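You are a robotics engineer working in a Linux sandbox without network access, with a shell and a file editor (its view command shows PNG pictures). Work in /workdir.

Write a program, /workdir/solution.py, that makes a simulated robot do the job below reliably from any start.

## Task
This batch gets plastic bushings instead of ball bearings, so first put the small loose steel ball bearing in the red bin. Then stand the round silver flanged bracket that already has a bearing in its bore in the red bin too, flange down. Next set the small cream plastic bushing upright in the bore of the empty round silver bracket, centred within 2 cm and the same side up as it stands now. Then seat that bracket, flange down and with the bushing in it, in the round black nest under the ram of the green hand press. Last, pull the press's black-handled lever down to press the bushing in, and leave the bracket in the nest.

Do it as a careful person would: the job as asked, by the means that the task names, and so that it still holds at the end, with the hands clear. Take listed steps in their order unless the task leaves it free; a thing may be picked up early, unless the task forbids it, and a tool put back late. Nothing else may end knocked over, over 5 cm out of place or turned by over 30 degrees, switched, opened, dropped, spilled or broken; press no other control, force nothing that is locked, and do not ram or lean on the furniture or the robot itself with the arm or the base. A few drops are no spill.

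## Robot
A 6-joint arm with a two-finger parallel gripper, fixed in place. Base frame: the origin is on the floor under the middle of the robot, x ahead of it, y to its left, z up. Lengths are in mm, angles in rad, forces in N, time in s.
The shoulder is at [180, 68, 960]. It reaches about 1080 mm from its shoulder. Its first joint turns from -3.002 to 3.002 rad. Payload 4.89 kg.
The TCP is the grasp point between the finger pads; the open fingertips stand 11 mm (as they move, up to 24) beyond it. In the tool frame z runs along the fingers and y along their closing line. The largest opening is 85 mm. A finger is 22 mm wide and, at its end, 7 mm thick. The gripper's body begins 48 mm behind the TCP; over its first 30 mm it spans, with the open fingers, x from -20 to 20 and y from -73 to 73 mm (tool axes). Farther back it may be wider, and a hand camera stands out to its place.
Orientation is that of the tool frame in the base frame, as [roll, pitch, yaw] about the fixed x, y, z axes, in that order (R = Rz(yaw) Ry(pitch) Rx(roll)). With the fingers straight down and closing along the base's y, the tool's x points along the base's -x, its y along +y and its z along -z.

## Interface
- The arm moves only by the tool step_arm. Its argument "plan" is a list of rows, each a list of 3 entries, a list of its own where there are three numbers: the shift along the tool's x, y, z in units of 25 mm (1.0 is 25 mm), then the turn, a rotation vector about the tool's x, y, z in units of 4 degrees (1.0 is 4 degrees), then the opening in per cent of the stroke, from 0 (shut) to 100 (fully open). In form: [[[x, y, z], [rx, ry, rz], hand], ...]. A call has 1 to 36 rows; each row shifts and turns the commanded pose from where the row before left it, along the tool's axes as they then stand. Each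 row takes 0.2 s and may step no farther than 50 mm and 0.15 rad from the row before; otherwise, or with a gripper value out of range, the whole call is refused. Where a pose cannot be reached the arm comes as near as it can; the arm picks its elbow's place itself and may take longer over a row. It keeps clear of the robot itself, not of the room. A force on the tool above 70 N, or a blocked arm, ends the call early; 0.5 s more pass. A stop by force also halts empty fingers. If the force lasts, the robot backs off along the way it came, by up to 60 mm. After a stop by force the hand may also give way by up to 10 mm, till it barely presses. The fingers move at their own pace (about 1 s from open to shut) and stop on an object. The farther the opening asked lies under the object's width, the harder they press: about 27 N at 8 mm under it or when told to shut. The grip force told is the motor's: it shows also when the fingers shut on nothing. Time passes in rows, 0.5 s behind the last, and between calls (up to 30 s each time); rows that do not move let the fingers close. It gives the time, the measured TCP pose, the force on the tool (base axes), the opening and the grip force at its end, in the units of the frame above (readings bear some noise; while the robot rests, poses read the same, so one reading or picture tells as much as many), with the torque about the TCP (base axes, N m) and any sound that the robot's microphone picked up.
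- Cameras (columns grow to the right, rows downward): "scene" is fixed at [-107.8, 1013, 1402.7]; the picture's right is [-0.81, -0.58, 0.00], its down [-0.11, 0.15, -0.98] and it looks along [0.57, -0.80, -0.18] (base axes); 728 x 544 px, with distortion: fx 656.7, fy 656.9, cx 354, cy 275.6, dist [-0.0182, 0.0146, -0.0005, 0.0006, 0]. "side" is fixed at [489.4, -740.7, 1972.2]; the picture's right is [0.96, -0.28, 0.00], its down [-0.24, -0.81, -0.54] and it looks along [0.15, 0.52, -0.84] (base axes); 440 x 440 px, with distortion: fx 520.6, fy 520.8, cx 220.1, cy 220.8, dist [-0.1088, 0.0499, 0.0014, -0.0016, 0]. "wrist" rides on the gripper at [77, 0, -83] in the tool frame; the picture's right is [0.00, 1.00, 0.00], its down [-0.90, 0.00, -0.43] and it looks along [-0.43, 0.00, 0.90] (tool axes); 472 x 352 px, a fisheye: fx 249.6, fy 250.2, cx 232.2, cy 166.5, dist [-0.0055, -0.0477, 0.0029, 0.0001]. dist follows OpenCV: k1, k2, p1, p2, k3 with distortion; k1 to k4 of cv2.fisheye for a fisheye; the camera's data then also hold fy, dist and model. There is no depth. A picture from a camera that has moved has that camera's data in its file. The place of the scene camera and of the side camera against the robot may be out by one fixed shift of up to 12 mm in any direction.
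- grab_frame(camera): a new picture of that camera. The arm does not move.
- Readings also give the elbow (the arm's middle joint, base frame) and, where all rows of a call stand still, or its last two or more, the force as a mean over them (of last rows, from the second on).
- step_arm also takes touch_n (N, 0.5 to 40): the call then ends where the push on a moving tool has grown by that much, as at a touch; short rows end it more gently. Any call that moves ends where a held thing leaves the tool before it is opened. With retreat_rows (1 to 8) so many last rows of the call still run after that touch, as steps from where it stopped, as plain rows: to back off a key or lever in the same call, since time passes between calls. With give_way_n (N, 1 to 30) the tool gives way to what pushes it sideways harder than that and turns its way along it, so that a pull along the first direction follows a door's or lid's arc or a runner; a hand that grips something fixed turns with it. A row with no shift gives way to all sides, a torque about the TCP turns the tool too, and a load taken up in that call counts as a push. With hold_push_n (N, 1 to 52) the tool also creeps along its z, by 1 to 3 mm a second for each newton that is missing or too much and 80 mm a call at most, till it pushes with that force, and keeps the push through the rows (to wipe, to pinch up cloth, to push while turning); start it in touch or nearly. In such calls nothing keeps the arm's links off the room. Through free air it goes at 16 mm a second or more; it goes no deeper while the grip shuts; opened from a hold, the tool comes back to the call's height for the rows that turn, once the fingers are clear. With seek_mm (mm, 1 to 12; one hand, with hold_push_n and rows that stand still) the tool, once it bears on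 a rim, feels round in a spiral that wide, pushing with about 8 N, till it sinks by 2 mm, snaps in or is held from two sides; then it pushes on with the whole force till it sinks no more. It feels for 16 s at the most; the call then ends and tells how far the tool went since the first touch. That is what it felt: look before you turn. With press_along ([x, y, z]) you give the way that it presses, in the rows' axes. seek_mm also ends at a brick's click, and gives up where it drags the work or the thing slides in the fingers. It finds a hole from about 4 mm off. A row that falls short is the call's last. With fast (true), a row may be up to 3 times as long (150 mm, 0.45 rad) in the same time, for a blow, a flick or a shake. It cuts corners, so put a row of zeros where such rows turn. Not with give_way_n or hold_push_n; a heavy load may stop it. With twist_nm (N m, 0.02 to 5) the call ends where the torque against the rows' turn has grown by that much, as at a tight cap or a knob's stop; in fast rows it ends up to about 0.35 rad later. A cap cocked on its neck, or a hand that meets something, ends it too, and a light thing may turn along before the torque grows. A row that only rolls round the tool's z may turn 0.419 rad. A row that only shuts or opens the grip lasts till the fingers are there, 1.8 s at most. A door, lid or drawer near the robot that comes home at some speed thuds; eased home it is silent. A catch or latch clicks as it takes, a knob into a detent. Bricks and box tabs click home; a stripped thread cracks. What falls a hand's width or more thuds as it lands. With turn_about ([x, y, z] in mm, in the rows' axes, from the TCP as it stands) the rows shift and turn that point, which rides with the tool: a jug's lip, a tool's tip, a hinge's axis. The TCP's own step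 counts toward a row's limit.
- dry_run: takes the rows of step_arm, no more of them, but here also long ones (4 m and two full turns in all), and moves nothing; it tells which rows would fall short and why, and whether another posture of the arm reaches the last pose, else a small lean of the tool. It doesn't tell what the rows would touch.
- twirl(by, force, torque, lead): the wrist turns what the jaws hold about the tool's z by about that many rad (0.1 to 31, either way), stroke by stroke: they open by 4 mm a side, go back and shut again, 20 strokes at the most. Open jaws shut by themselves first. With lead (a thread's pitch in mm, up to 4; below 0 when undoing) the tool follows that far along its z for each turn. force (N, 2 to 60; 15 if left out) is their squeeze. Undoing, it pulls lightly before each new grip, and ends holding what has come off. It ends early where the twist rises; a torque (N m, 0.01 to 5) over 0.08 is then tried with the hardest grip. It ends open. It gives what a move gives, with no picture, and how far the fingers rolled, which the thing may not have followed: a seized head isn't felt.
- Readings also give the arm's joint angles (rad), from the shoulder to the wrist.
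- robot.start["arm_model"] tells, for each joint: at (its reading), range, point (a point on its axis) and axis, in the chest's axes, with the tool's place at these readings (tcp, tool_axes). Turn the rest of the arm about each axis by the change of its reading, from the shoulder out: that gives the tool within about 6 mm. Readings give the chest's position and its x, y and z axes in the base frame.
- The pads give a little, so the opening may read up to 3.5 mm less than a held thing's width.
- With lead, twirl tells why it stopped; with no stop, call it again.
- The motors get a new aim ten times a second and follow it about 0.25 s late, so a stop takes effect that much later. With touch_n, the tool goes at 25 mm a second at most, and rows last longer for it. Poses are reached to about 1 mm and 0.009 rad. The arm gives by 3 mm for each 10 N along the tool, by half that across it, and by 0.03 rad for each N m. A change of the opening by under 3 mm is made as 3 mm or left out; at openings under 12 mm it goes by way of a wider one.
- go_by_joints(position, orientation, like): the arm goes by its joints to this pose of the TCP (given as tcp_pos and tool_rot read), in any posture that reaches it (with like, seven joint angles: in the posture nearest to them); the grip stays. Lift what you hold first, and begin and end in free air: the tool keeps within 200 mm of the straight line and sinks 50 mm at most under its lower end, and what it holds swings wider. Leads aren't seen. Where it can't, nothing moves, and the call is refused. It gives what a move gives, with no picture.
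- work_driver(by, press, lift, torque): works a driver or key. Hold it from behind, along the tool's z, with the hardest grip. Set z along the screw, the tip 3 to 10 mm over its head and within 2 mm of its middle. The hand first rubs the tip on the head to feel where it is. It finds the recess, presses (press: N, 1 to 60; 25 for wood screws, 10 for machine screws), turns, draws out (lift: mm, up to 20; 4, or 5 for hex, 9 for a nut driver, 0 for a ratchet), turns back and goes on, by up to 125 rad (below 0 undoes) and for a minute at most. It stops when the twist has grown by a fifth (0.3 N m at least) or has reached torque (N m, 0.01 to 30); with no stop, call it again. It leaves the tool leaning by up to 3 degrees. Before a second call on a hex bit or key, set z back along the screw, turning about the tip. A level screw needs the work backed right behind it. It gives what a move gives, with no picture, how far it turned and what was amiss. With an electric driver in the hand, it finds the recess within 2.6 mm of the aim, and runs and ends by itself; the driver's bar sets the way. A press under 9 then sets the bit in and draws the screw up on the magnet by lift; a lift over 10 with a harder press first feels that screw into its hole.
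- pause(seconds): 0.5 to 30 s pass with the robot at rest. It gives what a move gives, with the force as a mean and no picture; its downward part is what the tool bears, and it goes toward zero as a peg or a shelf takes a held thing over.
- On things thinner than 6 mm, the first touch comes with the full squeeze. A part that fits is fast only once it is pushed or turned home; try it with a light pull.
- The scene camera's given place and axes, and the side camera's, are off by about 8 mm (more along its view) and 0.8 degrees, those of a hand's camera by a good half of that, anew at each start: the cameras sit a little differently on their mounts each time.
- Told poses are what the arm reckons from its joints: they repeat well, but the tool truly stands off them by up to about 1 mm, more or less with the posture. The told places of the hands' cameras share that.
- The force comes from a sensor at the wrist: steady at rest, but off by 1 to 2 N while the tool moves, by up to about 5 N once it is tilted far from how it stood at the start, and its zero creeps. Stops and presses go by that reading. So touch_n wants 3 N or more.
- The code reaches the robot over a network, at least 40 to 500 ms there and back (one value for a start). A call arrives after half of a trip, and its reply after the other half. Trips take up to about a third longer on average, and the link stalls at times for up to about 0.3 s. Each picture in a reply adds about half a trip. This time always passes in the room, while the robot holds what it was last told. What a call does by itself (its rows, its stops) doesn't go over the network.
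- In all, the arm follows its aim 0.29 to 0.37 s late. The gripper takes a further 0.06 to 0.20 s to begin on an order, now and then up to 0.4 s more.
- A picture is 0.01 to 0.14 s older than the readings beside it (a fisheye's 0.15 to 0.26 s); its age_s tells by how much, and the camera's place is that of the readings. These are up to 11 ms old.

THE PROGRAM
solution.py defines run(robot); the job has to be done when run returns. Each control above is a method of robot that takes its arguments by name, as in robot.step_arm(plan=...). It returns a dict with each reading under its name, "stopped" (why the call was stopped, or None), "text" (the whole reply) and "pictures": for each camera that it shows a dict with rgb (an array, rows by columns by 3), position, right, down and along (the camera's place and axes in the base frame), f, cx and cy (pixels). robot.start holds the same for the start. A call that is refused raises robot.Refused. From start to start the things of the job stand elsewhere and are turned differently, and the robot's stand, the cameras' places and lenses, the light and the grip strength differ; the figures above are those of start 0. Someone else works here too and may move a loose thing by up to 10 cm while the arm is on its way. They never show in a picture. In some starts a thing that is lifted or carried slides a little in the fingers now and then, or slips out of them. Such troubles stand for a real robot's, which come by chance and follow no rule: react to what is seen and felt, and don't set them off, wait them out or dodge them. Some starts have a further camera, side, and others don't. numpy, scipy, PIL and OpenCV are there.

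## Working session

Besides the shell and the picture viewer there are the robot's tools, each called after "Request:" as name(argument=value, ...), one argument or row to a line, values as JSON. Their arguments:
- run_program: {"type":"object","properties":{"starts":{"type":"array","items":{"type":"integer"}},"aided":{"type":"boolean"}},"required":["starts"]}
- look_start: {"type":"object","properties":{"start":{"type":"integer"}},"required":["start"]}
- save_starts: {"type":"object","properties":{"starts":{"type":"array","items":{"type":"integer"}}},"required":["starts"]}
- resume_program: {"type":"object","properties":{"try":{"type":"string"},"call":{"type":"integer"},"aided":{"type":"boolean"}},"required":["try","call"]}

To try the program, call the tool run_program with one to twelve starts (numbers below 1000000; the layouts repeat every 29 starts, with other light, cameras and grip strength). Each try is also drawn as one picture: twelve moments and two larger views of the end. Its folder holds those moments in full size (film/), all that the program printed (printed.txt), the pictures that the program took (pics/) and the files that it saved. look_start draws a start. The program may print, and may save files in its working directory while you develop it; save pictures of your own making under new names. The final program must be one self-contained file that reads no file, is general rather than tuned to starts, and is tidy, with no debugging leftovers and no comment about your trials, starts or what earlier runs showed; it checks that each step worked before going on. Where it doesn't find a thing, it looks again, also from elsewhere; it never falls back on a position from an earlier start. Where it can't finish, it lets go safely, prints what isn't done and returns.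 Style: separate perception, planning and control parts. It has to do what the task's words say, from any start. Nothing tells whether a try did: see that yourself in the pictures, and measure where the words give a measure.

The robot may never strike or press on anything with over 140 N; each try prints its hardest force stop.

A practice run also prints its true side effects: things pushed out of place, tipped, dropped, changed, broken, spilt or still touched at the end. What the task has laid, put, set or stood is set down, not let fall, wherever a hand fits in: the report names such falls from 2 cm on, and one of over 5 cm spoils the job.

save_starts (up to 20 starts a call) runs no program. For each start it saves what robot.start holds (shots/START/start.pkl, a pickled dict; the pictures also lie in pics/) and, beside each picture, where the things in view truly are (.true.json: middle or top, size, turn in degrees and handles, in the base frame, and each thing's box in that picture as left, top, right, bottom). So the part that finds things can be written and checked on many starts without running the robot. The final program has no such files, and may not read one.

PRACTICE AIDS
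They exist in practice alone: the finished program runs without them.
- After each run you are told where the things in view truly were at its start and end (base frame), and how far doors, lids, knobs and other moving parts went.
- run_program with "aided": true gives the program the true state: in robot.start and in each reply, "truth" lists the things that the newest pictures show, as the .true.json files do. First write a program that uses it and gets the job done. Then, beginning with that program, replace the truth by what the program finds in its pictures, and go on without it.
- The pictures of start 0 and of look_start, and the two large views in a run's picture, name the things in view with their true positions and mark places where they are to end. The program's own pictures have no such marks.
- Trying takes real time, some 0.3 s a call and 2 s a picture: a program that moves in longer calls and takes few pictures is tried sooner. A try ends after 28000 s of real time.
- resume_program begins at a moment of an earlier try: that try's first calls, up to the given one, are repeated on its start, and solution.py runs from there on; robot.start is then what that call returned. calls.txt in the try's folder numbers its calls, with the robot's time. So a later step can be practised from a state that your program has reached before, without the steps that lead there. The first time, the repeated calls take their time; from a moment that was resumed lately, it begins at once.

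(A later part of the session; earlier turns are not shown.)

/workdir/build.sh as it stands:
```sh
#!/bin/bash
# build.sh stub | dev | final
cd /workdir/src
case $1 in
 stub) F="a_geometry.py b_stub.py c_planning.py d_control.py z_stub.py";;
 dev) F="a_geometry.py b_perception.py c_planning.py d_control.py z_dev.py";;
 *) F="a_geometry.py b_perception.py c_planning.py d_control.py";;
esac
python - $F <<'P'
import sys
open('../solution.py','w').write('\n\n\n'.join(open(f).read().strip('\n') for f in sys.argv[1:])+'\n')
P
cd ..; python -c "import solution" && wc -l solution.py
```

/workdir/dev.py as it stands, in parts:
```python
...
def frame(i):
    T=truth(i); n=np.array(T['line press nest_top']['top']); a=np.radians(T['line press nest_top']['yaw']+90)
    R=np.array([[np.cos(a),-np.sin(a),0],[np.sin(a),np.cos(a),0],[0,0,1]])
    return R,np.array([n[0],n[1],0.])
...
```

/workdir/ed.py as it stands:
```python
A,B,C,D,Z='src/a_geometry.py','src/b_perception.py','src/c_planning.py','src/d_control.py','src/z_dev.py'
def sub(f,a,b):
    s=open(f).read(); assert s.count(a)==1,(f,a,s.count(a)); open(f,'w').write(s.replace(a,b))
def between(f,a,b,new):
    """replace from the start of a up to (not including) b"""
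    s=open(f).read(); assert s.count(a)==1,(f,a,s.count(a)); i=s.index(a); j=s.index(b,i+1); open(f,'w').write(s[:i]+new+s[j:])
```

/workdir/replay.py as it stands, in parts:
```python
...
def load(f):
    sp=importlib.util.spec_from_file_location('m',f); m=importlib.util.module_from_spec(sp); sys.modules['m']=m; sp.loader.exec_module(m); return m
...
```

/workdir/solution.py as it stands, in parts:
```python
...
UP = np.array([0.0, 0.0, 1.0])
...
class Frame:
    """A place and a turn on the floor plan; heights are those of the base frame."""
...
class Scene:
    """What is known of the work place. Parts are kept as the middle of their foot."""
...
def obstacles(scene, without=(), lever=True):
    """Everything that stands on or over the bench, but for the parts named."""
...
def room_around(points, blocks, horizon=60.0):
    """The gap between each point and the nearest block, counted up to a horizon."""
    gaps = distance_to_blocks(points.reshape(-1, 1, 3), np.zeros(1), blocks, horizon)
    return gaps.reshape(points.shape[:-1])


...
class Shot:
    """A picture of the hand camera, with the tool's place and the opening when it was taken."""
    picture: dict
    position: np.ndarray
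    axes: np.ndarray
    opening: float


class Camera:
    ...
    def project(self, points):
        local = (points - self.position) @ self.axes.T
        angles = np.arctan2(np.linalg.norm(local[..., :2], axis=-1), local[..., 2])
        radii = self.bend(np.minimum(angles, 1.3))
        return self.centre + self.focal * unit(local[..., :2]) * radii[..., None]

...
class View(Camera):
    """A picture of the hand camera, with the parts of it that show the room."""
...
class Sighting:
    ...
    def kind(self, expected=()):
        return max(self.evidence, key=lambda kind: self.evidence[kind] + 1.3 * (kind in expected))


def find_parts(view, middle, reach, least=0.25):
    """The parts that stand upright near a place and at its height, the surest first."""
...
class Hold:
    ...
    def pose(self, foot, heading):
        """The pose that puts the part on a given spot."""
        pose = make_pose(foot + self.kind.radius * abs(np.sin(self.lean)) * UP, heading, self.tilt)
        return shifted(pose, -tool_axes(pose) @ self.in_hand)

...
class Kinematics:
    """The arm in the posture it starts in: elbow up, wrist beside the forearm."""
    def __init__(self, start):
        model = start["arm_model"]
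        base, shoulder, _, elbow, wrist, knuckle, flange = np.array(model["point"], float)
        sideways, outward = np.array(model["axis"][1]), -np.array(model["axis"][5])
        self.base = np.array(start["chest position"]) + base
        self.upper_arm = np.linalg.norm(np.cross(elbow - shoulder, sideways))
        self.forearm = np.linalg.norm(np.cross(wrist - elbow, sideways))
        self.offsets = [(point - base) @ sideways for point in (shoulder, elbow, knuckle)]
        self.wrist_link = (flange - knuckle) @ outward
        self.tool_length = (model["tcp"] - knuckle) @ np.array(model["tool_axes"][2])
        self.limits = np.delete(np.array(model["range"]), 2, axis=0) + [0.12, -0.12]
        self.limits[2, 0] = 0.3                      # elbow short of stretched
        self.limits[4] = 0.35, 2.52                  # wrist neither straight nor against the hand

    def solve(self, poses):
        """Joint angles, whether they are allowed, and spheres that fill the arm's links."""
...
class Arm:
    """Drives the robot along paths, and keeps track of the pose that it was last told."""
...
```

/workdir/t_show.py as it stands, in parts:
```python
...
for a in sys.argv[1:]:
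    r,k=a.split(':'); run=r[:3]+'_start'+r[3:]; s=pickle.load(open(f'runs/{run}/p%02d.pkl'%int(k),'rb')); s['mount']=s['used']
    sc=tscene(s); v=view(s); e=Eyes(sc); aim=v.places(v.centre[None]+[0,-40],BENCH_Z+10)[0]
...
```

```bash
cd /workdir && python - <<'E'
from ed import *
sub(C,'''        self.limits[2, 0] = 0.3                      # elbow short of stretched
        self.limits[4] = 0.35, 2.52                  # wrist neither straight nor against the hand
''','''        self.limits[2, 0] = min(0.3, start["joint angles"][3] - 0.06)      # elbow not stretched
        self.limits[4] = 0.35, 2.52      # wrist neither straight nor against the hand
''')
E
./build.sh dev; python t_way1.py 0 > v/w0.txt & python t_way1.py 30 > v/w1.txt; wait; sed 's/np.float64//g' v/w0.txt v/w1.txt | grep -v "60, \[(60.0)"
python - <<'E'
import pickle,glob,numpy as np
from solution import *
class R: pass
for f in ['runs/024_start218/start.pkl','runs/023_start160/start.pkl','runs/025_start156/start.pkl']:
    r=R(); r.start=st=pickle.load(open(f,'rb')); print(st['tcp_pos'],st['joint angles'],Kinematics(st).solve(Arm(r).pose[None])[:2])
E
```

```text
2099 solution.py
95 swing [-1.55  -1.326 -0.54   0.443  1.58 ]
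95 swing [-1.55  -1.326 -0.54   0.443  1.58 ]
[-77.2, 380.6, 1480.0] [1.578, 0.251, 0.0, 0.213, 0.464, 1.569, 1.576] (array([[1.57944422, 0.2509134 , 0.2152904 , 0.46620381, 1.57079633,
        1.57785156]]), array([ True]))
[31.4, 386.7, 1480.5] [1.292, 0.178, 0.0, 0.323, 0.504, 1.571, 1.292] (array([[1.2916853 , 0.1815753 , 0.31560147, 0.49717678, 1.57079633,
        1.29009265]]), array([ True]))
[201.7, -331.6, 1480.2] [-1.548, 0.087, 0.0, 0.438, 0.527, 1.571, -1.548] (array([[-1.54695346,  0.09093614,  0.43413813,  0.52507427,  1.57079633,
        -1.54636081]]), array([ True]))
```

Request:
run_program(
  starts=[218,247,276,305,224,225,226,227,228,229,230,231],
  aided=true,
)

```text
start 218: the program ran to its end; ended at 391 s after 144 calls; force stops 0; side effects: none; picture: runs/027_start218/film.png
truly, at the start (base frame, mm): ball bearing middle [187.0, 876.0, 754.0], turned 178.0 degrees; red reject bin middle [51.0, 731.0, 787.0], turned -95.0 degrees; loaded bearing bracket middle [169.0, 518.0, 758.0], turned 102.0 degrees; red reject bin top [51.0, 731.0, 753.0], turned -95.0 degrees; drive coupling middle [196.0, 603.0, 758.0], turned -47.0 degrees; bearing bracket middle [256.0, 631.0, 758.0], turned -53.0 degrees; line press nest top [382.0, 792.0, 800.0], turned 45.0 degrees; line press lever middle [378.0, 872.0, 1265.0], turned to -0.0 degrees (shut 0.0, open 100.0); power meter power switch middle [-188.0, 499.0, 1326.0], turned to -0.0 degrees (shut 0.0, open 50.0)
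truly, at the end (base frame, mm): ball bearing middle [74.0, 753.0, 758.0], turned -179.0 degrees; red reject bin middle [51.0, 731.0, 787.0], turned -95.0 degrees; loaded bearing bracket middle [33.0, 712.0, 762.0], turned 76.0 degrees; red reject bin top [51.0, 731.0, 753.0], turned -95.0 degrees; drive coupling middle [382.0, 793.0, 812.0], turned -40.0 degrees; bearing bracket middle [381.0, 792.0, 808.0], turned -37.0 degrees; line press nest top [382.0, 792.0, 800.0], turned 45.0 degrees; line press lever middle [378.0, 872.0, 1265.0], turned to -0.0 degrees (shut 0.0, open 100.0); line press ram middle [382.0, 792.0, 1025.0], slid to 0.0 (shut 0.0, open 40.0); voltage source power switch middle [204.0, 892.0, 1326.0], turned to -0.0 degrees (shut 0.0, open 50.0)
truly, parts that move: line press lever turns from 0 (shut) to 100 (open) degrees: -0 at the start, -0 to 90.4 on the way, -0 at the end; power meter power switch turns from 0 (shut) to 50 (open) degrees: -0 at the start, -0 to -0 on the way, -0 at the end; line press ram slides from 0 (shut) to 40 (open) mm: 0 at the start, 0 to 36.2 on the way, 0 at the end; voltage source power switch turns from 0 (shut) to 50 (open) degrees: -0 at the start, -0 to -0 on the way, -0 at the end; ball bearing slides from 0 (shut) to 6 (open) mm: 0 at the start, 0 to 0 on the way, 0 at the end; voltage source dial turns from 0 (shut) to 240 (open) degrees: 0 at the start, 0 to 0 on the way, 0 at the end
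The job is done.

start 247: the program ran to its end; ended at 347 s after 142 calls; force stops 0; side effects: none; picture: runs/027_start247/film.png
truly, at the start (base frame, mm): ball bearing middle [187.0, 876.0, 754.0], turned 178.0 degrees; red reject bin middle [51.0, 731.0, 787.0], turned -95.0 degrees; loaded bearing bracket middle [169.0, 518.0, 758.0], turned 102.0 degrees; red reject bin top [51.0, 731.0, 753.0], turned -95.0 degrees; drive coupling middle [196.0, 603.0, 758.0], turned -47.0 degrees; bearing bracket middle [256.0, 631.0, 758.0], turned -53.0 degrees; line press nest top [382.0, 792.0, 800.0], turned 45.0 degrees; line press lever middle [378.0, 872.0, 1265.0], turned to -0.0 degrees (shut 0.0, open 100.0)
truly, at the end (base frame, mm): ball bearing middle [73.0, 753.0, 758.0], turned -179.0 degrees; red reject bin middle [51.0, 731.0, 787.0], turned -95.0 degrees; loaded bearing bracket middle [33.0, 712.0, 762.0], turned 122.0 degrees; red reject bin top [51.0, 731.0, 753.0], turned -95.0 degrees; drive coupling middle [381.0, 792.0, 812.0], turned -41.0 degrees; bearing bracket middle [381.0, 791.0, 808.0], turned -36.0 degrees; line press nest top [382.0, 792.0, 800.0], turned 45.0 degrees; line press lever middle [378.0, 872.0, 1265.0], turned to -0.0 degrees (shut 0.0, open 100.0); line press ram middle [382.0, 792.0, 1025.0], slid to 0.0 (shut 0.0, open 40.0)
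truly, parts that move: line press lever turns from 0 (shut) to 100 (open) degrees: -0 at the start, -0 to 91.6 on the way, -0 at the end; line press ram slides from 0 (shut) to 40 (open) mm: 0 at the start, 0 to 36.6 on the way, 0 at the end; ball bearing slides from 0 (shut) to 6 (open) mm: 0 at the start, 0 to 0 on the way, 0 at the end; voltage source power switch turns from 0 (shut) to 50 (open) degrees: -0 at the start, -0 to -0 on the way, -0 at the end; power meter power switch turns from 0 (shut) to 50 (open) degrees: -0 at the start, -0 to -0 on the way, -0 at the end; voltage source dial turns from 0 (shut) to 240 (open) degrees: 0 at the start, 0 to 0 on the way, 0 at the end
The job is done.

start 276: the program ran to its end; ended at 388 s after 147 calls; force stops 0; side effects: none; picture: runs/027_start276/film.png
truly, at the start (base frame, mm): ball bearing middle [187.0, 876.0, 754.0], turned 178.0 degrees; red reject bin middle [51.0, 731.0, 787.0], turned -95.0 degrees; loaded bearing bracket middle [169.0, 518.0, 758.0], turned 102.0 degrees; red reject bin top [51.0, 731.0, 753.0], turned -95.0 degrees; drive coupling middle [196.0, 603.0, 758.0], turned -47.0 degrees; bearing bracket middle [256.0, 631.0, 758.0], turned -53.0 degrees; line press nest top [382.0, 792.0, 800.0], turned 45.0 degrees; line press lever middle [378.0, 872.0, 1265.0], turned to -0.0 degrees (shut 0.0, open 100.0); power meter power switch middle [-188.0, 499.0, 1326.0], turned to -0.0 degrees (shut 0.0, open 50.0)
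truly, at the end (base frame, mm): ball bearing middle [71.0, 753.0, 758.0], turned -179.0 degrees; red reject bin middle [51.0, 731.0, 787.0], turned -95.0 degrees; loaded bearing bracket middle [32.0, 714.0, 762.0], turned 118.0 degrees; red reject bin top [51.0, 731.0, 753.0], turned -95.0 degrees; drive coupling middle [382.0, 794.0, 812.0], turned -43.0 degrees; bearing bracket middle [381.0, 792.0, 808.0], turned -36.0 degrees; line press nest top [382.0, 792.0, 800.0], turned 45.0 degrees; line press lever middle [378.0, 872.0, 1265.0], turned to -0.0 degrees (shut 0.0, open 100.0); line press ram middle [382.0, 792.0, 1025.0], slid to 0.0 (shut 0.0, open 40.0); voltage source power switch middle [204.0, 892.0, 1326.0], turned to -0.0 degrees (shut 0.0, open 50.0)
truly, parts that move: line press lever turns from 0 (shut) to 100 (open) degrees: -0 at the start, -0 to 91.5 on the way, -0 at the end; power meter power switch turns from 0 (shut) to 50 (open) degrees: -0 at the start, -0 to -0 on the way, -0 at the end; line press ram slides from 0 (shut) to 40 (open) mm: 0 at the start, 0 to 36.6 on the way, 0 at the end; ball bearing slides from 0 (shut) to 6 (open) mm: 0 at the start, 0 to 0 on the way, 0 at the end; voltage source power switch turns from 0 (shut) to 50 (open) degrees: -0 at the start, -0 to -0 on the way, -0 at the end; voltage source dial turns from 0 (shut) to 240 (open) degrees: 0 at the start, 0 to 0 on the way, 0 at the end
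The job is done.

start 305: the program ran to its end; ended at 404 s after 144 calls; force stops 0; side effects: none; picture: runs/027_start305/film.png
truly, at the start (base frame, mm): ball bearing middle [187.0, 876.0, 754.0], turned 178.0 degrees; red reject bin middle [51.0, 731.0, 787.0], turned -95.0 degrees; loaded bearing bracket middle [169.0, 518.0, 758.0], turned 102.0 degrees; red reject bin top [51.0, 731.0, 753.0], turned -95.0 degrees; drive coupling middle [196.0, 603.0, 758.0], turned -47.0 degrees; bearing bracket middle [256.0, 631.0, 758.0], turned -53.0 degrees; line press nest top [382.0, 792.0, 800.0], turned 45.0 degrees; line press lever middle [378.0, 872.0, 1265.0], turned to -0.0 degrees (shut 0.0, open 100.0)
truly, at the end (base frame, mm): ball bearing middle [71.0, 753.0, 758.0], turned -179.0 degrees; red reject bin middle [51.0, 731.0, 787.0], turned -95.0 degrees; loaded bearing bracket middle [33.0, 714.0, 762.0], turned 123.0 degrees; red reject bin top [51.0, 731.0, 753.0], turned -95.0 degrees; drive coupling middle [384.0, 793.0, 812.0], turned -20.0 degrees; bearing bracket middle [382.0, 793.0, 808.0], turned -17.0 degrees; line press nest top [382.0, 792.0, 800.0], turned 45.0 degrees; line press lever middle [378.0, 872.0, 1265.0], turned to -0.0 degrees (shut 0.0, open 100.0); line press ram middle [382.0, 792.0, 1025.0], slid to 0.0 (shut 0.0, open 40.0); voltage source power switch middle [204.0, 892.0, 1326.0], turned to -0.0 degrees (shut 0.0, open 50.0)
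truly, parts that move: line press lever turns from 0 (shut) to 100 (open) degrees: -0 at the start, -0 to 91.2 on the way, -0 at the end; line press ram slides from 0 (shut) to 40 (open) mm: 0 at the start, 0 to 36.5 on the way, 0 at the end; voltage source power switch turns from 0 (shut) to 50 (open) degrees: -0 at the start, -0 to -0 on the way, -0 at the end; ball bearing slides from 0 (shut) to 6 (open) mm: 0 at the start, 0 to 0 on the way, 0 at the end; power meter power switch turns from 0 (shut) to 50 (open) degrees: -0 at the start, -0 to -0 on the way, -0 at the end; voltage source dial turns from 0 (shut) to 240 (open) degrees: 0 at the start, 0 to 0 on the way, 0 at the end
The job is done.

start 224: the program ran to its end; ended at 371 s after 143 calls; force stops 0; side effects: none; picture: runs/027_start224/film.png
truly, at the start (base frame, mm): ball bearing middle [974.0, -135.0, 754.0], turned 90.0 degrees; red reject bin middle [889.0, -25.0, 787.0], turned 6.0 degrees; loaded bearing bracket middle [712.0, -25.0, 758.0], turned -119.0 degrees; red reject bin top [889.0, -25.0, 753.0], turned 6.0 degrees; drive coupling middle [793.0, 198.0, 758.0], turned -131.0 degrees; bearing bracket middle [719.0, -105.0, 758.0], turned 61.0 degrees; line press nest top [740.0, -380.0, 800.0], turned -90.0 degrees; line press lever middle [799.0, -434.0, 1265.0], turned to -0.0 degrees (shut 0.0, open 100.0)
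truly, at the end (base frame, mm): ball bearing middle [916.0, -44.0, 758.0], turned 97.0 degrees; red reject bin middle [889.0, -25.0, 787.0], turned 6.0 degrees; loaded bearing bracket middle [869.0, -13.0, 762.0], turned -148.0 degrees; red reject bin top [889.0, -25.0, 753.0], turned 6.0 degrees; drive coupling middle [740.0, -378.0, 812.0], turned -172.0 degrees; bearing bracket middle [740.0, -378.0, 808.0], turned 46.0 degrees; line press nest top [740.0, -380.0, 800.0], turned -90.0 degrees; line press lever middle [799.0, -434.0, 1265.0], turned to -0.0 degrees (shut 0.0, open 100.0); line press ram middle [740.0, -380.0, 1025.0], slid to 0.0 (shut 0.0, open 40.0)
truly, parts that move: line press lever turns from 0 (shut) to 100 (open) degrees: -0 at the start, -0 to 91.5 on the way, -0 at the end; line press ram slides from 0 (shut) to 40 (open) mm: 0 at the start, 0 to 36.6 on the way, 0 at the end; ball bearing slides from 0 (shut) to 6 (open) mm: 0 at the start, 0 to 0 on the way, 0 at the end; voltage source power switch turns from 0 (shut) to 50 (open) degrees: -0 at the start, -0 to -0 on the way, -0 at the end; voltage source dial turns from 0 (shut) to 240 (open) degrees: 0 at the start, 0 to 0 on the way, 0 at the end
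The job is done.

start 225: the program ran to its end; ended at 394 s after 165 calls; force stops 0; side effects: none; picture: runs/027_start225/film.png
truly, at the start (base frame, mm): ball bearing middle [980.0, -183.0, 754.0], turned 54.0 degrees; red reject bin middle [940.0, 57.0, 787.0], turned -104.0 degrees; loaded bearing bracket middle [783.0, -1.0, 758.0], turned -171.0 degrees; red reject bin top [940.0, 57.0, 753.0], turned -104.0 degrees; drive coupling middle [692.0, -37.0, 758.0], turned 30.0 degrees; bearing bracket middle [707.0, -96.0, 758.0], turned -68.0 degrees; line press nest top [740.0, -380.0, 800.0], turned -90.0 degrees; line press lever middle [799.0, -434.0, 1265.0], turned to -0.0 degrees (shut 0.0, open 100.0)
truly, at the end (base frame, mm): ball bearing middle [968.0, 74.0, 758.0], turned 74.0 degrees; red reject bin middle [940.0, 57.0, 787.0], turned -104.0 degrees; loaded bearing bracket middle [921.0, 41.0, 762.0], turned -171.0 degrees; red reject bin top [940.0, 57.0, 753.0], turned -104.0 degrees; drive coupling middle [740.0, -377.0, 812.0], turned 7.0 degrees; bearing bracket middle [739.0, -379.0, 808.0], turned -83.0 degrees; line press nest top [740.0, -380.0, 800.0], turned -90.0 degrees; line press lever middle [799.0, -434.0, 1265.0], turned to -0.0 degrees (shut 0.0, open 100.0); line press ram middle [740.0, -380.0, 1025.0], slid to 0.0 (shut 0.0, open 40.0); voltage source power switch middle [936.0, -325.0, 1326.0], turned to -0.0 degrees (shut 0.0, open 50.0)
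truly, parts that move: line press lever turns from 0 (shut) to 100 (open) degrees: -0 at the start, -0 to 92.1 on the way, -0 at the end; line press ram slides from 0 (shut) to 40 (open) mm: 0 at the start, 0 to 36.8 on the way, 0 at the end; ball bearing slides from 0 (shut) to 6 (open) mm: 0 at the start, 0 to 0 on the way, 0 at the end; voltage source power switch turns from 0 (shut) to 50 (open) degrees: -0 at the start, -0 to -0 on the way, -0 at the end; power meter power switch turns from 0 (shut) to 50 (open) degrees: -0 at the start, -0 to -0 on the way, -0 at the end; voltage source dial turns from 0 (shut) to 240 (open) degrees: 0 at the start, 0 to 0 on the way, 0 at the end
Trying to seat the bracket in the nest: the fingers have lost their hold.
The job is done.

start 226: the program ran to its end; ended at 364 s after 144 calls; force stops 0; side effects: none; picture: runs/027_start226/film.png
truly, at the start (base frame, mm): ball bearing middle [641.0, 338.0, 754.0], turned -179.0 degrees; red reject bin middle [650.0, 619.0, 787.0], turned -35.0 degrees; loaded bearing bracket middle [783.0, 511.0, 758.0], turned -98.0 degrees; red reject bin top [650.0, 619.0, 753.0], turned -35.0 degrees; drive coupling middle [484.0, 627.0, 758.0], turned -54.0 degrees; bearing bracket middle [730.0, 402.0, 758.0], turned 148.0 degrees; line press nest top [792.0, 255.0, 800.0], turned -45.0 degrees; line press lever middle [872.0, 258.0, 1265.0], turned to -0.0 degrees (shut 0.0, open 100.0)
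truly, at the end (base frame, mm): ball bearing middle [620.0, 620.0, 758.0], turned -163.0 degrees; red reject bin middle [650.0, 619.0, 787.0], turned -35.0 degrees; loaded bearing bracket middle [675.0, 623.0, 762.0], turned -80.0 degrees; red reject bin top [650.0, 619.0, 753.0], turned -35.0 degrees; drive coupling middle [790.0, 255.0, 812.0], turned -92.0 degrees; bearing bracket middle [790.0, 256.0, 808.0], turned 129.0 degrees; line press nest top [792.0, 255.0, 800.0], turned -45.0 degrees; line press lever middle [872.0, 258.0, 1265.0], turned to -0.0 degrees (shut 0.0, open 100.0); line press ram middle [792.0, 255.0, 1025.0], slid to 0.0 (shut 0.0, open 40.0); voltage source power switch middle [891.0, 432.0, 1326.0], turned to -0.0 degrees (shut 0.0, open 50.0)
truly, parts that move: line press lever turns from 0 (shut) to 100 (open) degrees: -0 at the start, -0 to 91.5 on the way, -0 at the end; line press ram slides from 0 (shut) to 40 (open) mm: 0 at the start, 0 to 36.6 on the way, 0 at the end; ball bearing slides from 0 (shut) to 6 (open) mm: 0 at the start, 0 to 0 on the way, 0 at the end; voltage source power switch turns from 0 (shut) to 50 (open) degrees: -0 at the start, -0 to -0 on the way, -0 at the end; power meter power switch turns from 0 (shut) to 50 (open) degrees: -0 at the start, -0 to -0 on the way, -0 at the end; voltage source dial turns from 0 (shut) to 240 (open) degrees: 0 at the start, 0 to 0 on the way, 0 at the end
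Trying to stand the loaded bracket in the bin: no free way was found.
The job is done.

start 227: the program ran to its end; ended at 380 s after 157 calls; force stops 0; side effects: none; picture: runs/027_start227/film.png
truly, at the start (base frame, mm): ball bearing middle [625.0, 621.0, 754.0], turned 39.0 degrees; red reject bin middle [734.0, 502.0, 787.0], turned 153.0 degrees; loaded bearing bracket middle [557.0, 420.0, 758.0], turned 36.0 degrees; red reject bin top [734.0, 502.0, 753.0], turned 153.0 degrees; drive coupling middle [332.0, 599.0, 758.0], turned 140.0 degrees; bearing bracket middle [472.0, 598.0, 758.0], turned 112.0 degrees; line press nest top [792.0, 255.0, 800.0], turned -45.0 degrees; line press lever middle [872.0, 258.0, 1265.0], turned to -0.0 degrees (shut 0.0, open 100.0)
truly, at the end (base frame, mm): ball bearing middle [723.0, 533.0, 758.0], turned 71.0 degrees; red reject bin middle [734.0, 502.0, 787.0], turned 153.0 degrees; loaded bearing bracket middle [746.0, 480.0, 762.0], turned 37.0 degrees; red reject bin top [734.0, 502.0, 753.0], turned 153.0 degrees; drive coupling middle [791.0, 255.0, 812.0], turned 85.0 degrees; bearing bracket middle [792.0, 255.0, 808.0], turned 71.0 degrees; line press nest top [792.0, 255.0, 800.0], turned -45.0 degrees; line press lever middle [872.0, 258.0, 1265.0], turned to -0.0 degrees (shut 0.0, open 100.0); line press ram middle [792.0, 255.0, 1025.0], slid to 0.0 (shut 0.0, open 40.0); voltage source power switch middle [891.0, 432.0, 1326.0], turned to -0.0 degrees (shut 0.0, open 50.0)
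truly, parts that move: line press lever turns from 0 (shut) to 100 (open) degrees: -0 at the start, -0 to 91.9 on the way, -0 at the end; line press ram slides from 0 (shut) to 40 (open) mm: 0 at the start, 0 to 36.7 on the way, 0 at the end; ball bearing slides from 0 (shut) to 6 (open) mm: 0 at the start, 0 to 0 on the way, 0 at the end; voltage source power switch turns from 0 (shut) to 50 (open) degrees: -0 at the start, -0 to -0 on the way, -0 at the end; power meter power switch turns from 0 (shut) to 50 (open) degrees: -0 at the start, -0 to -0 on the way, -0 at the end; voltage source dial turns from 0 (shut) to 240 (open) degrees: 0 at the start, 0 to 0 on the way, 0 at the end
Trying to put the ball bearing in the bin: the ball bearing is not where it was.
The job is done.

start 228: the program ran to its end; ended at 471 s after 185 calls; force stops 0; side effects: none; picture: runs/027_start228/film.png
truly, at the start (base frame, mm): ball bearing middle [784.0, -283.0, 754.0], turned -100.0 degrees; red reject bin middle [950.0, -98.0, 787.0], turned -76.0 degrees; loaded bearing bracket middle [934.0, -266.0, 758.0], turned 60.0 degrees; red reject bin top [950.0, -98.0, 753.0], turned -76.0 degrees; drive coupling middle [660.0, -134.0, 758.0], turned 176.0 degrees; bearing bracket middle [767.0, -20.0, 758.0], turned 106.0 degrees; line press nest top [740.0, -380.0, 800.0], turned -90.0 degrees; line press lever middle [799.0, -434.0, 1265.0], turned to -0.0 degrees (shut 0.0, open 100.0)
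truly, at the end (base frame, mm): ball bearing middle [974.0, -117.0, 758.0], turned -11.0 degrees; red reject bin middle [950.0, -98.0, 787.0], turned -76.0 degrees; loaded bearing bracket middle [953.0, -57.0, 762.0], turned -156.0 degrees; red reject bin top [950.0, -98.0, 753.0], turned -76.0 degrees; drive coupling middle [741.0, -380.0, 812.0], turned 152.0 degrees; bearing bracket middle [740.0, -380.0, 808.0], turned 73.0 degrees; line press nest top [740.0, -380.0, 800.0], turned -90.0 degrees; line press lever middle [799.0, -434.0, 1265.0], turned to -0.0 degrees (shut 0.0, open 100.0); line press ram middle [740.0, -380.0, 1025.0], slid to 0.0 (shut 0.0, open 40.0); voltage source power switch middle [936.0, -325.0, 1326.0], turned to -0.0 degrees (shut 0.0, open 50.0)
truly, parts that move: line press lever turns from 0 (shut) to 100 (open) degrees: -0 at the start, -0 to 91.6 on the way, -0 at the end; line press ram slides from 0 (shut) to 40 (open) mm: 0 at the start, 0 to 36.6 on the way, 0 at the end; ball bearing slides from 0 (shut) to 6 (open) mm: 0 at the start, 0 to 0 on the way, 0 at the end; voltage source power switch turns from 0 (shut) to 50 (open) degrees: -0 at the start, -0 to -0 on the way, -0 at the end; power meter power switch turns from 0 (shut) to 50 (open) degrees: -0 at the start, -0 to -0 on the way, -0 at the end; voltage source dial turns from 0 (shut) to 240 (open) degrees: 0 at the start, 0 to 0 on the way, 0 at the end
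The job is done.

start 229: the program ran to its end; ended at 458 s after 180 calls; force stops 0; side effects: none; picture: runs/027_start229/film.png
truly, at the start (base frame, mm): ball bearing middle [686.0, -5.0, 754.0], turned 4.0 degrees; red reject bin middle [942.0, -25.0, 787.0], turned -80.0 degrees; loaded bearing bracket middle [784.0, -124.0, 758.0], turned -177.0 degrees; red reject bin top [942.0, -25.0, 753.0], turned -80.0 degrees; drive coupling middle [776.0, 45.0, 758.0], turned 43.0 degrees; bearing bracket middle [675.0, 72.0, 758.0], turned -62.0 degrees; line press nest top [740.0, -380.0, 800.0], turned -90.0 degrees; line press lever middle [799.0, -434.0, 1265.0], turned to -0.0 degrees (shut 0.0, open 100.0)
truly, at the end (base frame, mm): ball bearing middle [917.0, -5.0, 758.0], turned 7.0 degrees; red reject bin middle [942.0, -25.0, 787.0], turned -80.0 degrees; loaded bearing bracket middle [947.0, -44.0, 762.0], turned -172.0 degrees; red reject bin top [942.0, -25.0, 753.0], turned -80.0 degrees; drive coupling middle [739.0, -380.0, 812.0], turned 29.0 degrees; bearing bracket middle [740.0, -380.0, 808.0], turned -108.0 degrees; line press nest top [740.0, -380.0, 800.0], turned -90.0 degrees; line press lever middle [799.0, -434.0, 1265.0], turned to -0.0 degrees (shut 0.0, open 100.0); line press ram middle [740.0, -380.0, 1025.0], slid to 0.0 (shut 0.0, open 40.0)
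truly, parts that move: line press lever turns from 0 (shut) to 100 (open) degrees: -0 at the start, -0 to 92.1 on the way, -0 at the end; line press ram slides from 0 (shut) to 40 (open) mm: 0 at the start, 0 to 36.8 on the way, 0 at the end; ball bearing slides from 0 (shut) to 6 (open) mm: 0 at the start, 0 to 0 on the way, 0 at the end; power meter power switch turns from 0 (shut) to 50 (open) degrees: -0 at the start, -0 to -0 on the way, -0 at the end; voltage source dial turns from 0 (shut) to 240 (open) degrees: 0 at the start, 0 to 0 on the way, 0 at the end
Trying to seat the bracket in the nest: the fingers have lost their hold.
The job is done.

start 230: the program ran to its end; ended at 351 s after 145 calls; force stops 0; side effects: none; picture: runs/027_start230/film.png
truly, at the start (base frame, mm): ball bearing middle [903.0, 6.0, 754.0], turned -133.0 degrees; red reject bin middle [972.0, -229.0, 787.0], turned -1.0 degrees; loaded bearing bracket middle [958.0, -60.0, 758.0], turned -50.0 degrees; red reject bin top [972.0, -229.0, 753.0], turned -1.0 degrees; drive coupling middle [766.0, 97.0, 758.0], turned -86.0 degrees; bearing bracket middle [743.0, 32.0, 758.0], turned 14.0 degrees; line press nest top [790.0, -380.0, 800.0], turned -90.0 degrees; line press lever middle [849.0, -434.0, 1265.0], turned to -0.0 degrees (shut 0.0, open 100.0)
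truly, at the end (base frame, mm): ball bearing middle [997.0, -251.0, 758.0], turned -150.0 degrees; red reject bin middle [972.0, -229.0, 787.0], turned -1.0 degrees; loaded bearing bracket middle [952.0, -227.0, 762.0], turned -67.0 degrees; red reject bin top [972.0, -229.0, 753.0], turned -1.0 degrees; drive coupling middle [791.0, -382.0, 812.0], turned -119.0 degrees; bearing bracket middle [791.0, -381.0, 808.0], turned -16.0 degrees; line press nest top [790.0, -380.0, 800.0], turned -90.0 degrees; line press lever middle [849.0, -434.0, 1265.0], turned to -0.0 degrees (shut 0.0, open 100.0); line press ram middle [790.0, -380.0, 1025.0], slid to 0.0 (shut 0.0, open 40.0); voltage source power switch middle [986.0, -325.0, 1326.0], turned to -0.0 degrees (shut 0.0, open 50.0)
truly, parts that move: line press lever turns from 0 (shut) to 100 (open) degrees: -0 at the start, -0 to 92.3 on the way, -0 at the end; line press ram slides from 0 (shut) to 40 (open) mm: 0 at the start, 0 to 36.9 on the way, 0 at the end; ball bearing slides from 0 (shut) to 6 (open) mm: 0 at the start, 0 to 0 on the way, 0 at the end; voltage source power switch turns from 0 (shut) to 50 (open) degrees: -0 at the start, -0 to -0 on the way, -0 at the end; power meter power switch turns from 0 (shut) to 50 (open) degrees: -0 at the start, -0 to -0 on the way, -0 at the end; voltage source dial turns from 0 (shut) to 240 (open) degrees: 0 at the start, 0 to 0 on the way, 0 at the end
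The job is done.

start 231: the program ran to its end; ended at 346 s after 143 calls; force stops 0; side effects: none; picture: runs/027_start231/film.png
truly, at the start (base frame, mm): ball bearing middle [839.0, -126.0, 754.0], turned 94.0 degrees; red reject bin middle [979.0, -35.0, 787.0], turned 164.0 degrees; loaded bearing bracket middle [826.0, -251.0, 758.0], turned -30.0 degrees; red reject bin top [979.0, -35.0, 753.0], turned 164.0 degrees; drive coupling middle [791.0, 61.0, 758.0], turned 168.0 degrees; bearing bracket middle [822.0, -29.0, 758.0], turned 12.0 degrees; line press nest top [790.0, -380.0, 800.0], turned -90.0 degrees; line press lever middle [849.0, -434.0, 1265.0], turned to -0.0 degrees (shut 0.0, open 100.0)
truly, at the end (base frame, mm): ball bearing middle [951.0, -50.0, 758.0], turned 102.0 degrees; red reject bin middle [979.0, -35.0, 787.0], turned 164.0 degrees; loaded bearing bracket middle [1001.0, -28.0, 762.0], turned -13.0 degrees; red reject bin top [979.0, -35.0, 753.0], turned 164.0 degrees; drive coupling middle [790.0, -379.0, 812.0], turned 127.0 degrees; bearing bracket middle [790.0, -379.0, 808.0], turned -18.0 degrees; line press nest top [790.0, -380.0, 800.0], turned -90.0 degrees; line press lever middle [849.0, -434.0, 1265.0], turned to -0.0 degrees (shut 0.0, open 100.0); line press ram middle [790.0, -380.0, 1025.0], slid to 0.0 (shut 0.0, open 40.0); voltage source power switch middle [986.0, -325.0, 1326.0], turned to -0.0 degrees (shut 0.0, open 50.0)
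truly, parts that move: line press lever turns from 0 (shut) to 100 (open) degrees: -0 at the start, -0 to 91.8 on the way, -0 at the end; line press ram slides from 0 (shut) to 40 (open) mm: 0 at the start, 0 to 36.7 on the way, 0 at the end; ball bearing slides from 0 (shut) to 6 (open) mm: 0 at the start, 0 to 0 on the way, 0 at the end; voltage source power switch turns from 0 (shut) to 50 (open) degrees: -0 at the start, -0 to -0 on the way, -0 at the end; power meter power switch turns from 0 (shut) to 50 (open) degrees: -0 at the start, -0 to -0 on the way, -0 at the end; voltage source dial turns from 0 (shut) to 240 (open) degrees: 0 at the start, 0 to 0 on the way, 0 at the end
The job is done.
```

```bash
cd /workdir; for s in 226 228; do echo == $s; sed 's/np.float64//g' runs/027_start$s/notes.txt | cut -c1-210; done; cat lg.py; cat replay.py
```

```text
== 226
8 press Frame(x=(790.2162480955016), y=(254.52668012199055), yaw=(0.7833315389765653)) (array([-1.8, -0.5]), (-0.12)) mount [-0.2 -2.5 -4. ] [ 0.07 -0.16 -0.14] tape [  11. -247.    0.]
10 p4 sight 230 [('emp', 0.63, [-0.7, 0.3], ''), ('loa', 0.52, [-0.8, 1.5], ''), ('bal', 0.5, [-0.8, 0.5], '')]
12 p5 sight 230 [('emp', 0.61, [-0.2, 0.3], ''), ('bus', 0.52, [-0.5, 1.4], ''), ('bal', 0.28, [-0.4, 1.2], '')]
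14 p6 sight 230 [('bus', 0.65, [-0.3, -0.0], ''), ('bus', 0.3, [140.3, 15.8], '')]
16 p7 sight 20 [('emp', 0.69, [-0.7, -0.5], [-1.2, -2.5])]
16 p7 sight 115 [('emp', 0.71, [-0.8, -0.6], ''), ('bal', 0.67, [-0.6, -0.3], ''), ('loa', 0.29, [15.4, -150.0], '')]
18 p8 sight 20 [('loa', 0.71, [-0.1, -1.2], [3.0, -5.1])]
18 p8 sight 115 [('loa', 0.75, [-0.2, -1.1], '')]
20 p9 sight 20 [('bal', 0.69, [-0.4, 0.1], [2.799999952316284, 0.0])]
20 p9 sight 115 [('emp', 0.7, [-0.5, -0.1], ''), ('bal', 0.65, [-0.4, 0.1], '')]
22 p10 sight 20 [('bus', 0.66, [-0.0, -0.7], [0.30000001192092896, 2.5999999046325684])]
22 p10 sight 115 [('bus', 0.7, [0.0, -0.7], '')]
22 press Frame(x=(788.9122326493185), y=(254.35732238633662), yaw=(0.7834888063363598)) (array([-3.1, -0.6]), (-0.11)) mount [-0.4 -2.1 -4.3] [ 0.4  -0.08 -0.14] tape [  10. -244.    0.]
24 p11 sight 20 [('bal', 0.6, [-1.0, -0.3], [2.4000000953674316, 0.0])]
28 p12 sight 12 [('bal', 0.74, [-1.6, -0.8], [2.9000000953674316, 0.0])]
32 took ball bearing 22.0 tilt 0
36 touch ball bearing -0.1
40 p14 sight 20 [('bal', 0.53, [0.1, -1.1], [2.0999999046325684, 0.0])]
42 p15 sight 20 [('loa', 0.65, [-1.3, -0.9], [2.7, -6.5])]
46 p16 sight 12 [('loa', 0.61, [-1.0, -0.9], [3.1, -7.0])]
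50 took loaded bracket 30.0 tilt 8
50 TROUBLE no free way was found
54 touch loaded bracket 0.1
58 p18 sight 20 [('loa', 0.57, [-0.4, -0.8], [1.8, -3.7])]
60 p19 sight 20 [('emp', 0.67, [-1.5, -1.2], [-1.1, -2.6])]
62 p20 sight 20 [('bus', 0.64, [-1.1, -0.9], [0.30000001192092896, 2.5999999046325684])]
66 p21 sight 12 [('bus', 0.56, [-2.5, -1.8], [0.20000000298023224, 2.200000047683716])]
70 took bushing 18.8 tilt 8
72 p22 sight 12 [('emp', 0.58, [-1.8, -1.4], [-1.0, -1.2])]
79 touch bushing -1.0
83 p23 sight 20 [('bra', 0.58, [-1.4, -1.0], [-2.8, 1.3])]
85 p24 sight 20 [('bra', 0.61, [-1.0, -0.9], [-3.0, 1.4])]
89 p25 sight 12 [('bra', 0.54, [-1.7, -1.8], [-1.9, 1.0])]
93 took bracket with the bushing 30.4 tilt 45
100 touch bracket with the bushing 0.3
104 p26 sight 20 [('bra', 0.34, [-1.1, -0.9], [-1.5, 1.8])]
108 handle 27.2 [2.6, 6.5, 0.9] 0.1
110 handle 27.2 [14.4, 8.9, 22.0] 91.5
115 p27 sight 20 [('bra', 0.37, [0.5, 0.8], [-1.1, 1.0])]
== 228
8 press Frame(x=(740.7556519920072), y=(-380.3359685894648), yaw=(-7.338467368599277e-07)) (array([ 0.8, -0.3]), (-0.0)) mount [-2.5  2.8 -5.9] [-0.25  0.09 -0.01] tape [  10. -193.    0.]
10 p4 sight 230 [('bus', 0.64, [-0.7, 1.0], ''), ('emp', 0.51, [-1.0, 0.2], ''), ('loa', 0.47, [0.2, 0.3], '')]
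12 p5 sight 230 [('bus', 0.69, [0.3, -1.1], ''), ('emp', 0.55, [0.2, 0.1], '')]
14 p6 sight 230 [('emp', 0.64, [0.3, -0.8], '')]
16 p7 sight 20 [('bus', 0.61, [0.8, 0.1], [0.30000001192092896, 2.4000000953674316])]
16 p7 sight 115 [('bus', 0.63, [0.9, -0.1], '')]
18 p8 sight 20 [('emp', 0.68, [0.3, -0.2], [-1.1, -1.0])]
18 p8 sight 115 [('emp', 0.68, [0.3, -0.2], '')]
20 p9 sight 20 [('loa', 0.47, [0.8, -0.1], [3.0, -7.5])]
20 p9 sight 115 [('loa', 0.48, [0.7, -0.1], '')]
22 p10 sight 230 []
24 p11 sight 230 []
26 p12 sight 230 [('emp', 0.59, [0.4, -0.3], '')]
28 p13 sight 230 [('emp', 0.56, [-0.1, -1.0], '')]
30 p14 sight 230 []
32 p15 sight 230 []
34 p16 sight 230 [('bus', 0.56, [-0.6, 0.7], ''), ('loa', 0.56, [-0.3, 0.3], ''), ('emp', 0.52, [-1.1, 1.1], '')]
36 p17 sight 230 [('emp', 0.61, [-0.5, 0.9], '')]
38 p18 sight 230 [('emp', 0.61, [0.1, -0.2], '')]
40 p19 sight 230 []
42 p20 sight 230 []
44 p21 sight 230 []
46 p22 sight 230 [('bus', 0.35, [123.4, -152.0], '')]
48 p23 sight 20 [('bal', 0.63, [-0.2, -0.4], [2.5, 0.0])]
48 p23 sight 115 [('bal', 0.62, [-0.2, -0.4], '')]
48 press Frame(x=(740.5807578272081), y=(-380.3994235288147), yaw=(0.00032619543119052636)) (array([ 0.6, -0.4]), (0.02)) mount [-2.6  2.9 -6. ] [-0.22  0.08 -0.02] tape [  10. -193.    0.]
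50 p24 sight 20 [('bal', 0.71, [-0.2, -0.4], [2.799999952316284, 0.0])]
54 p25 sight 12 [('bal', 0.65, [-0.5, -0.6], [2.5999999046325684, 0.0])]
58 took ball bearing 21.6 tilt 15
62 touch ball bearing 0.0
66 p27 sight 20 [('bal', 0.72, [-0.1, 0.2], [2.9000000953674316, 0.0])]
68 p28 sight 20 [('loa', 0.43, [0.6, -0.3], [1.6, -6.2])]
73 p29 sight 12 [('loa', 0.62, [-0.4, 0.1], [2.3, -3.0])]
77 took loaded bracket 30.3 tilt -22
82 touch loaded bracket 0.3
86 p31 sight 20 [('loa', 0.61, [0.7, 0.2], [2.4, -5.2])]
88 p32 sight 20 [('emp', 0.64, [0.1, -0.2], [-1.0, -1.4])]
90 p33 sight 20 [('bus', 0.66, [0.4, -0.6], [0.4000000059604645, 2.700000047683716])]
94 p34 sight 12 [('bus', 0.55, [-0.8, -0.2], [0.30000001192092896, 2.200000047683716])]
98 took bushing 18.3 tilt 0
100 p35 sight 12 [('emp', 0.57, [-0.1, -0.5], [-1.1, -0.4])]
107 touch bushing 1.0
111 p36 sight 20 [('bra', 0.66, [-0.0, -0.4], [-2.6, 2.3])]
113 p37 sight 20 [('bra', 0.67, [0.0, -0.4], [-2.7, 2.5])]
117 p38 sight 12 [('bra', 0.5, [0.3, -0.4], [-1.9, 2.4])]
121 took bracket with the bushing 28.8 tilt 45
128 touch bracket with the bushing 2.0
132 p39 sight 20 [('bra', 0.39, [-0.4, 0.2], [-1.3, 2.4])]
136 handle 27.3 [-3.1, -1.1, 0.5] -0.0
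138 handle 27.6 [2.3, -2.4, 24.2] 91.6
143 p40 sight 20 [('bra', 0.39, [-0.4, 0.3], [-1.3, 2.1])]
import pickle,sys,numpy as np
from scipy.spatial.transform import Rotation as Rot
np.set_printoptions(suppress=True,precision=1,linewidth=170)
def show(run,name,a,b):
    L=pickle.load(open(f'runs/{run}/log.pkl','rb'))
    for k,(r,n,t) in list(enumerate(L))[a:b]:
        T=[x for x in r.get('truth',[]) if x['name']==name and 'moves' not in x]
        s=''
        if T: s=str(T[0]['centre'])+' tilt %s'%T[0]['tilt']+' inhand '+str(Rot.from_euler('xyz',r['tool_rot']).as_matrix().T@(np.array(T[0]['centre'])-r['tcp_pos']))
        print(k,r['t'],n,t,r['tcp_pos'],r['gripper_width'],r['ft_force'],s,(r['stopped'] or '')[:45])
if __name__=='__main__': show(sys.argv[1],sys.argv[2],int(sys.argv[3]),int(sys.argv[4]))
"""Replays a logged run offline: feeds the logged readings and pictures to a solution file."""
import pickle,sys,importlib.util,numpy as np
class End(BaseException): pass
class Fake:
    class Refused(Exception): pass
    def __init__(s,run,stop):
        s.run=run; s.start=pickle.load(open(f'runs/{run}/start.pkl','rb')); s.L=pickle.load(open(f'runs/{run}/log.pkl','rb')); s.k=s.p=0; s.stop=stop; s.plans=[]
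    def step_arm(s,plan,**k):
        s.plans.append(plan)
        if s.k>=s.stop: raise End
        r,n,t=s.L[s.k]; s.k+=1
        if n!=len(plan): print('diverged at',s.k-1,n,len(plan))
        return r
    def grab_frame(s,camera):
        d=pickle.load(open(f'runs/{s.run}/p%02d.pkl'%s.p,'rb')); s.p+=1; return {'pictures':{'wrist':d['pic']}}
def load(f):
    sp=importlib.util.spec_from_file_location('m',f); m=importlib.util.module_from_spec(sp); sys.modules['m']=m; sp.loader.exec_module(m); return m
def replay(m,run,stop):
    r=Fake(run,stop)
    try: m._run(r)
    except End: pass
    return r
```

```bash
cd /workdir && cat > t_miss.py <<'E'
import pickle,sys,dev,cv2,numpy as np
from solution import *
run,name=sys.argv[1:3]; n=int(run.split('start')[1]); R,o=dev.frame(n%29); T=Frame(o[0],o[1],np.arctan2(R[1,0],R[0,0])); ims=[]
for k in map(int,sys.argv[3:]):
    d=pickle.load(open(f'runs/{run}/p%02d.pkl'%k,'rb')); v=View(Shot(d['pic'],d['position'],d['axes'],d['width']),d['used'])
    c=np.array(d['truth'][name]['centre']); foot=np.append(c[:2],750.); px=v.project(c); 
    if not (10<px[0]<462 and 10<px[1]<342): continue
    f=find_parts(v,foot,10,0.05)
    print(k,px.round(),round(np.linalg.norm(v.position-c)),'clear',v.clear[int(px[1]),int(px[0])],'sight',room_around(np.linspace(foot+5*UP,v.position,40),obstacles(Scene(press=T))).min().round(),[(x.kind().label,round(x.score,2),{a.label[:3]:round(float(b),2) for a,b in x.evidence.items()}) for x in f[:1]])
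    im=cv2.getRectSubPix(d['pic']['rgb'],(70,70),tuple(px)); im=cv2.resize(dev.gam(im),(280,280),interpolation=cv2.INTER_CUBIC)[:,:,::-1].copy(); cv2.putText(im,str(k),(3,14),0,0.5,(0,255,255),1); ims.append(im)
while len(ims)%5: ims.append(ims[0]*0)
cv2.imwrite('v/a.png',np.vstack([np.hstack(ims[i:i+5]) for i in range(0,len(ims),5)]))
E
python t_miss.py 027_start228 "ball bearing" $(seq 2 24)
```

```text
2 [294. 206.] 350 clear 1 sight 5.0 [('ball bearing', 0.29, {'bal': 1.15, 'bus': 0.0})]
3 [310. 147.] 285 clear 1 sight 17.0 [('ball bearing', 0.42, {'bal': 1.66, 'bus': 0.0})]
4 [194. 145.] 325 clear 1 sight 17.0 [('ball bearing', 0.38, {'bal': 1.53, 'bus': 0.0})]
5 [ 74. 148.] 402 clear 1 sight 17.0 [('ball bearing', 0.14, {'bal': 0.55, 'bus': 0.0})]
7 [106. 229.] 306 clear 1 sight 17.0 [('ball bearing', 0.25, {'bal': 1.0, 'bus': 0.0})]
8 [ 18. 148.] 337 clear 1 sight 17.0 [('ball bearing', 0.24, {'bal': 0.95, 'bus': 0.0})]
10 [408. 131.] 375 clear 1 sight -1.0 [('ball bearing', 0.19, {'bal': 0.77, 'bus': 0.0})]
13 [100. 221.] 431 clear 1 sight 17.0 [('ball bearing', 0.18, {'bal': 0.72, 'bus': 0.0})]
14 [136. 185.] 330 clear 1 sight 17.0 [('ball bearing', 0.32, {'bal': 1.3, 'bus': 0.0})]
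16 [206. 129.] 318 clear 1 sight 16.0 [('ball bearing', 0.36, {'bal': 1.42, 'bus': 0.0})]
19 [320. 221.] 557 clear 0 sight -17.0 []
22 [75. 63.] 377 clear 1 sight 17.0 [('bushing', 0.45, {'bal': 0.2, 'bus': 1.8})]
23 [239. 204.] 206 clear 1 sight 17.0 [('ball bearing', 0.61, {'bal': 2.45, 'bus': 0.0})]
24 [236.  77.] 208 clear 1 sight 17.0 [('ball bearing', 0.69, {'bal': 2.75, 'bus': 0.0})]
```

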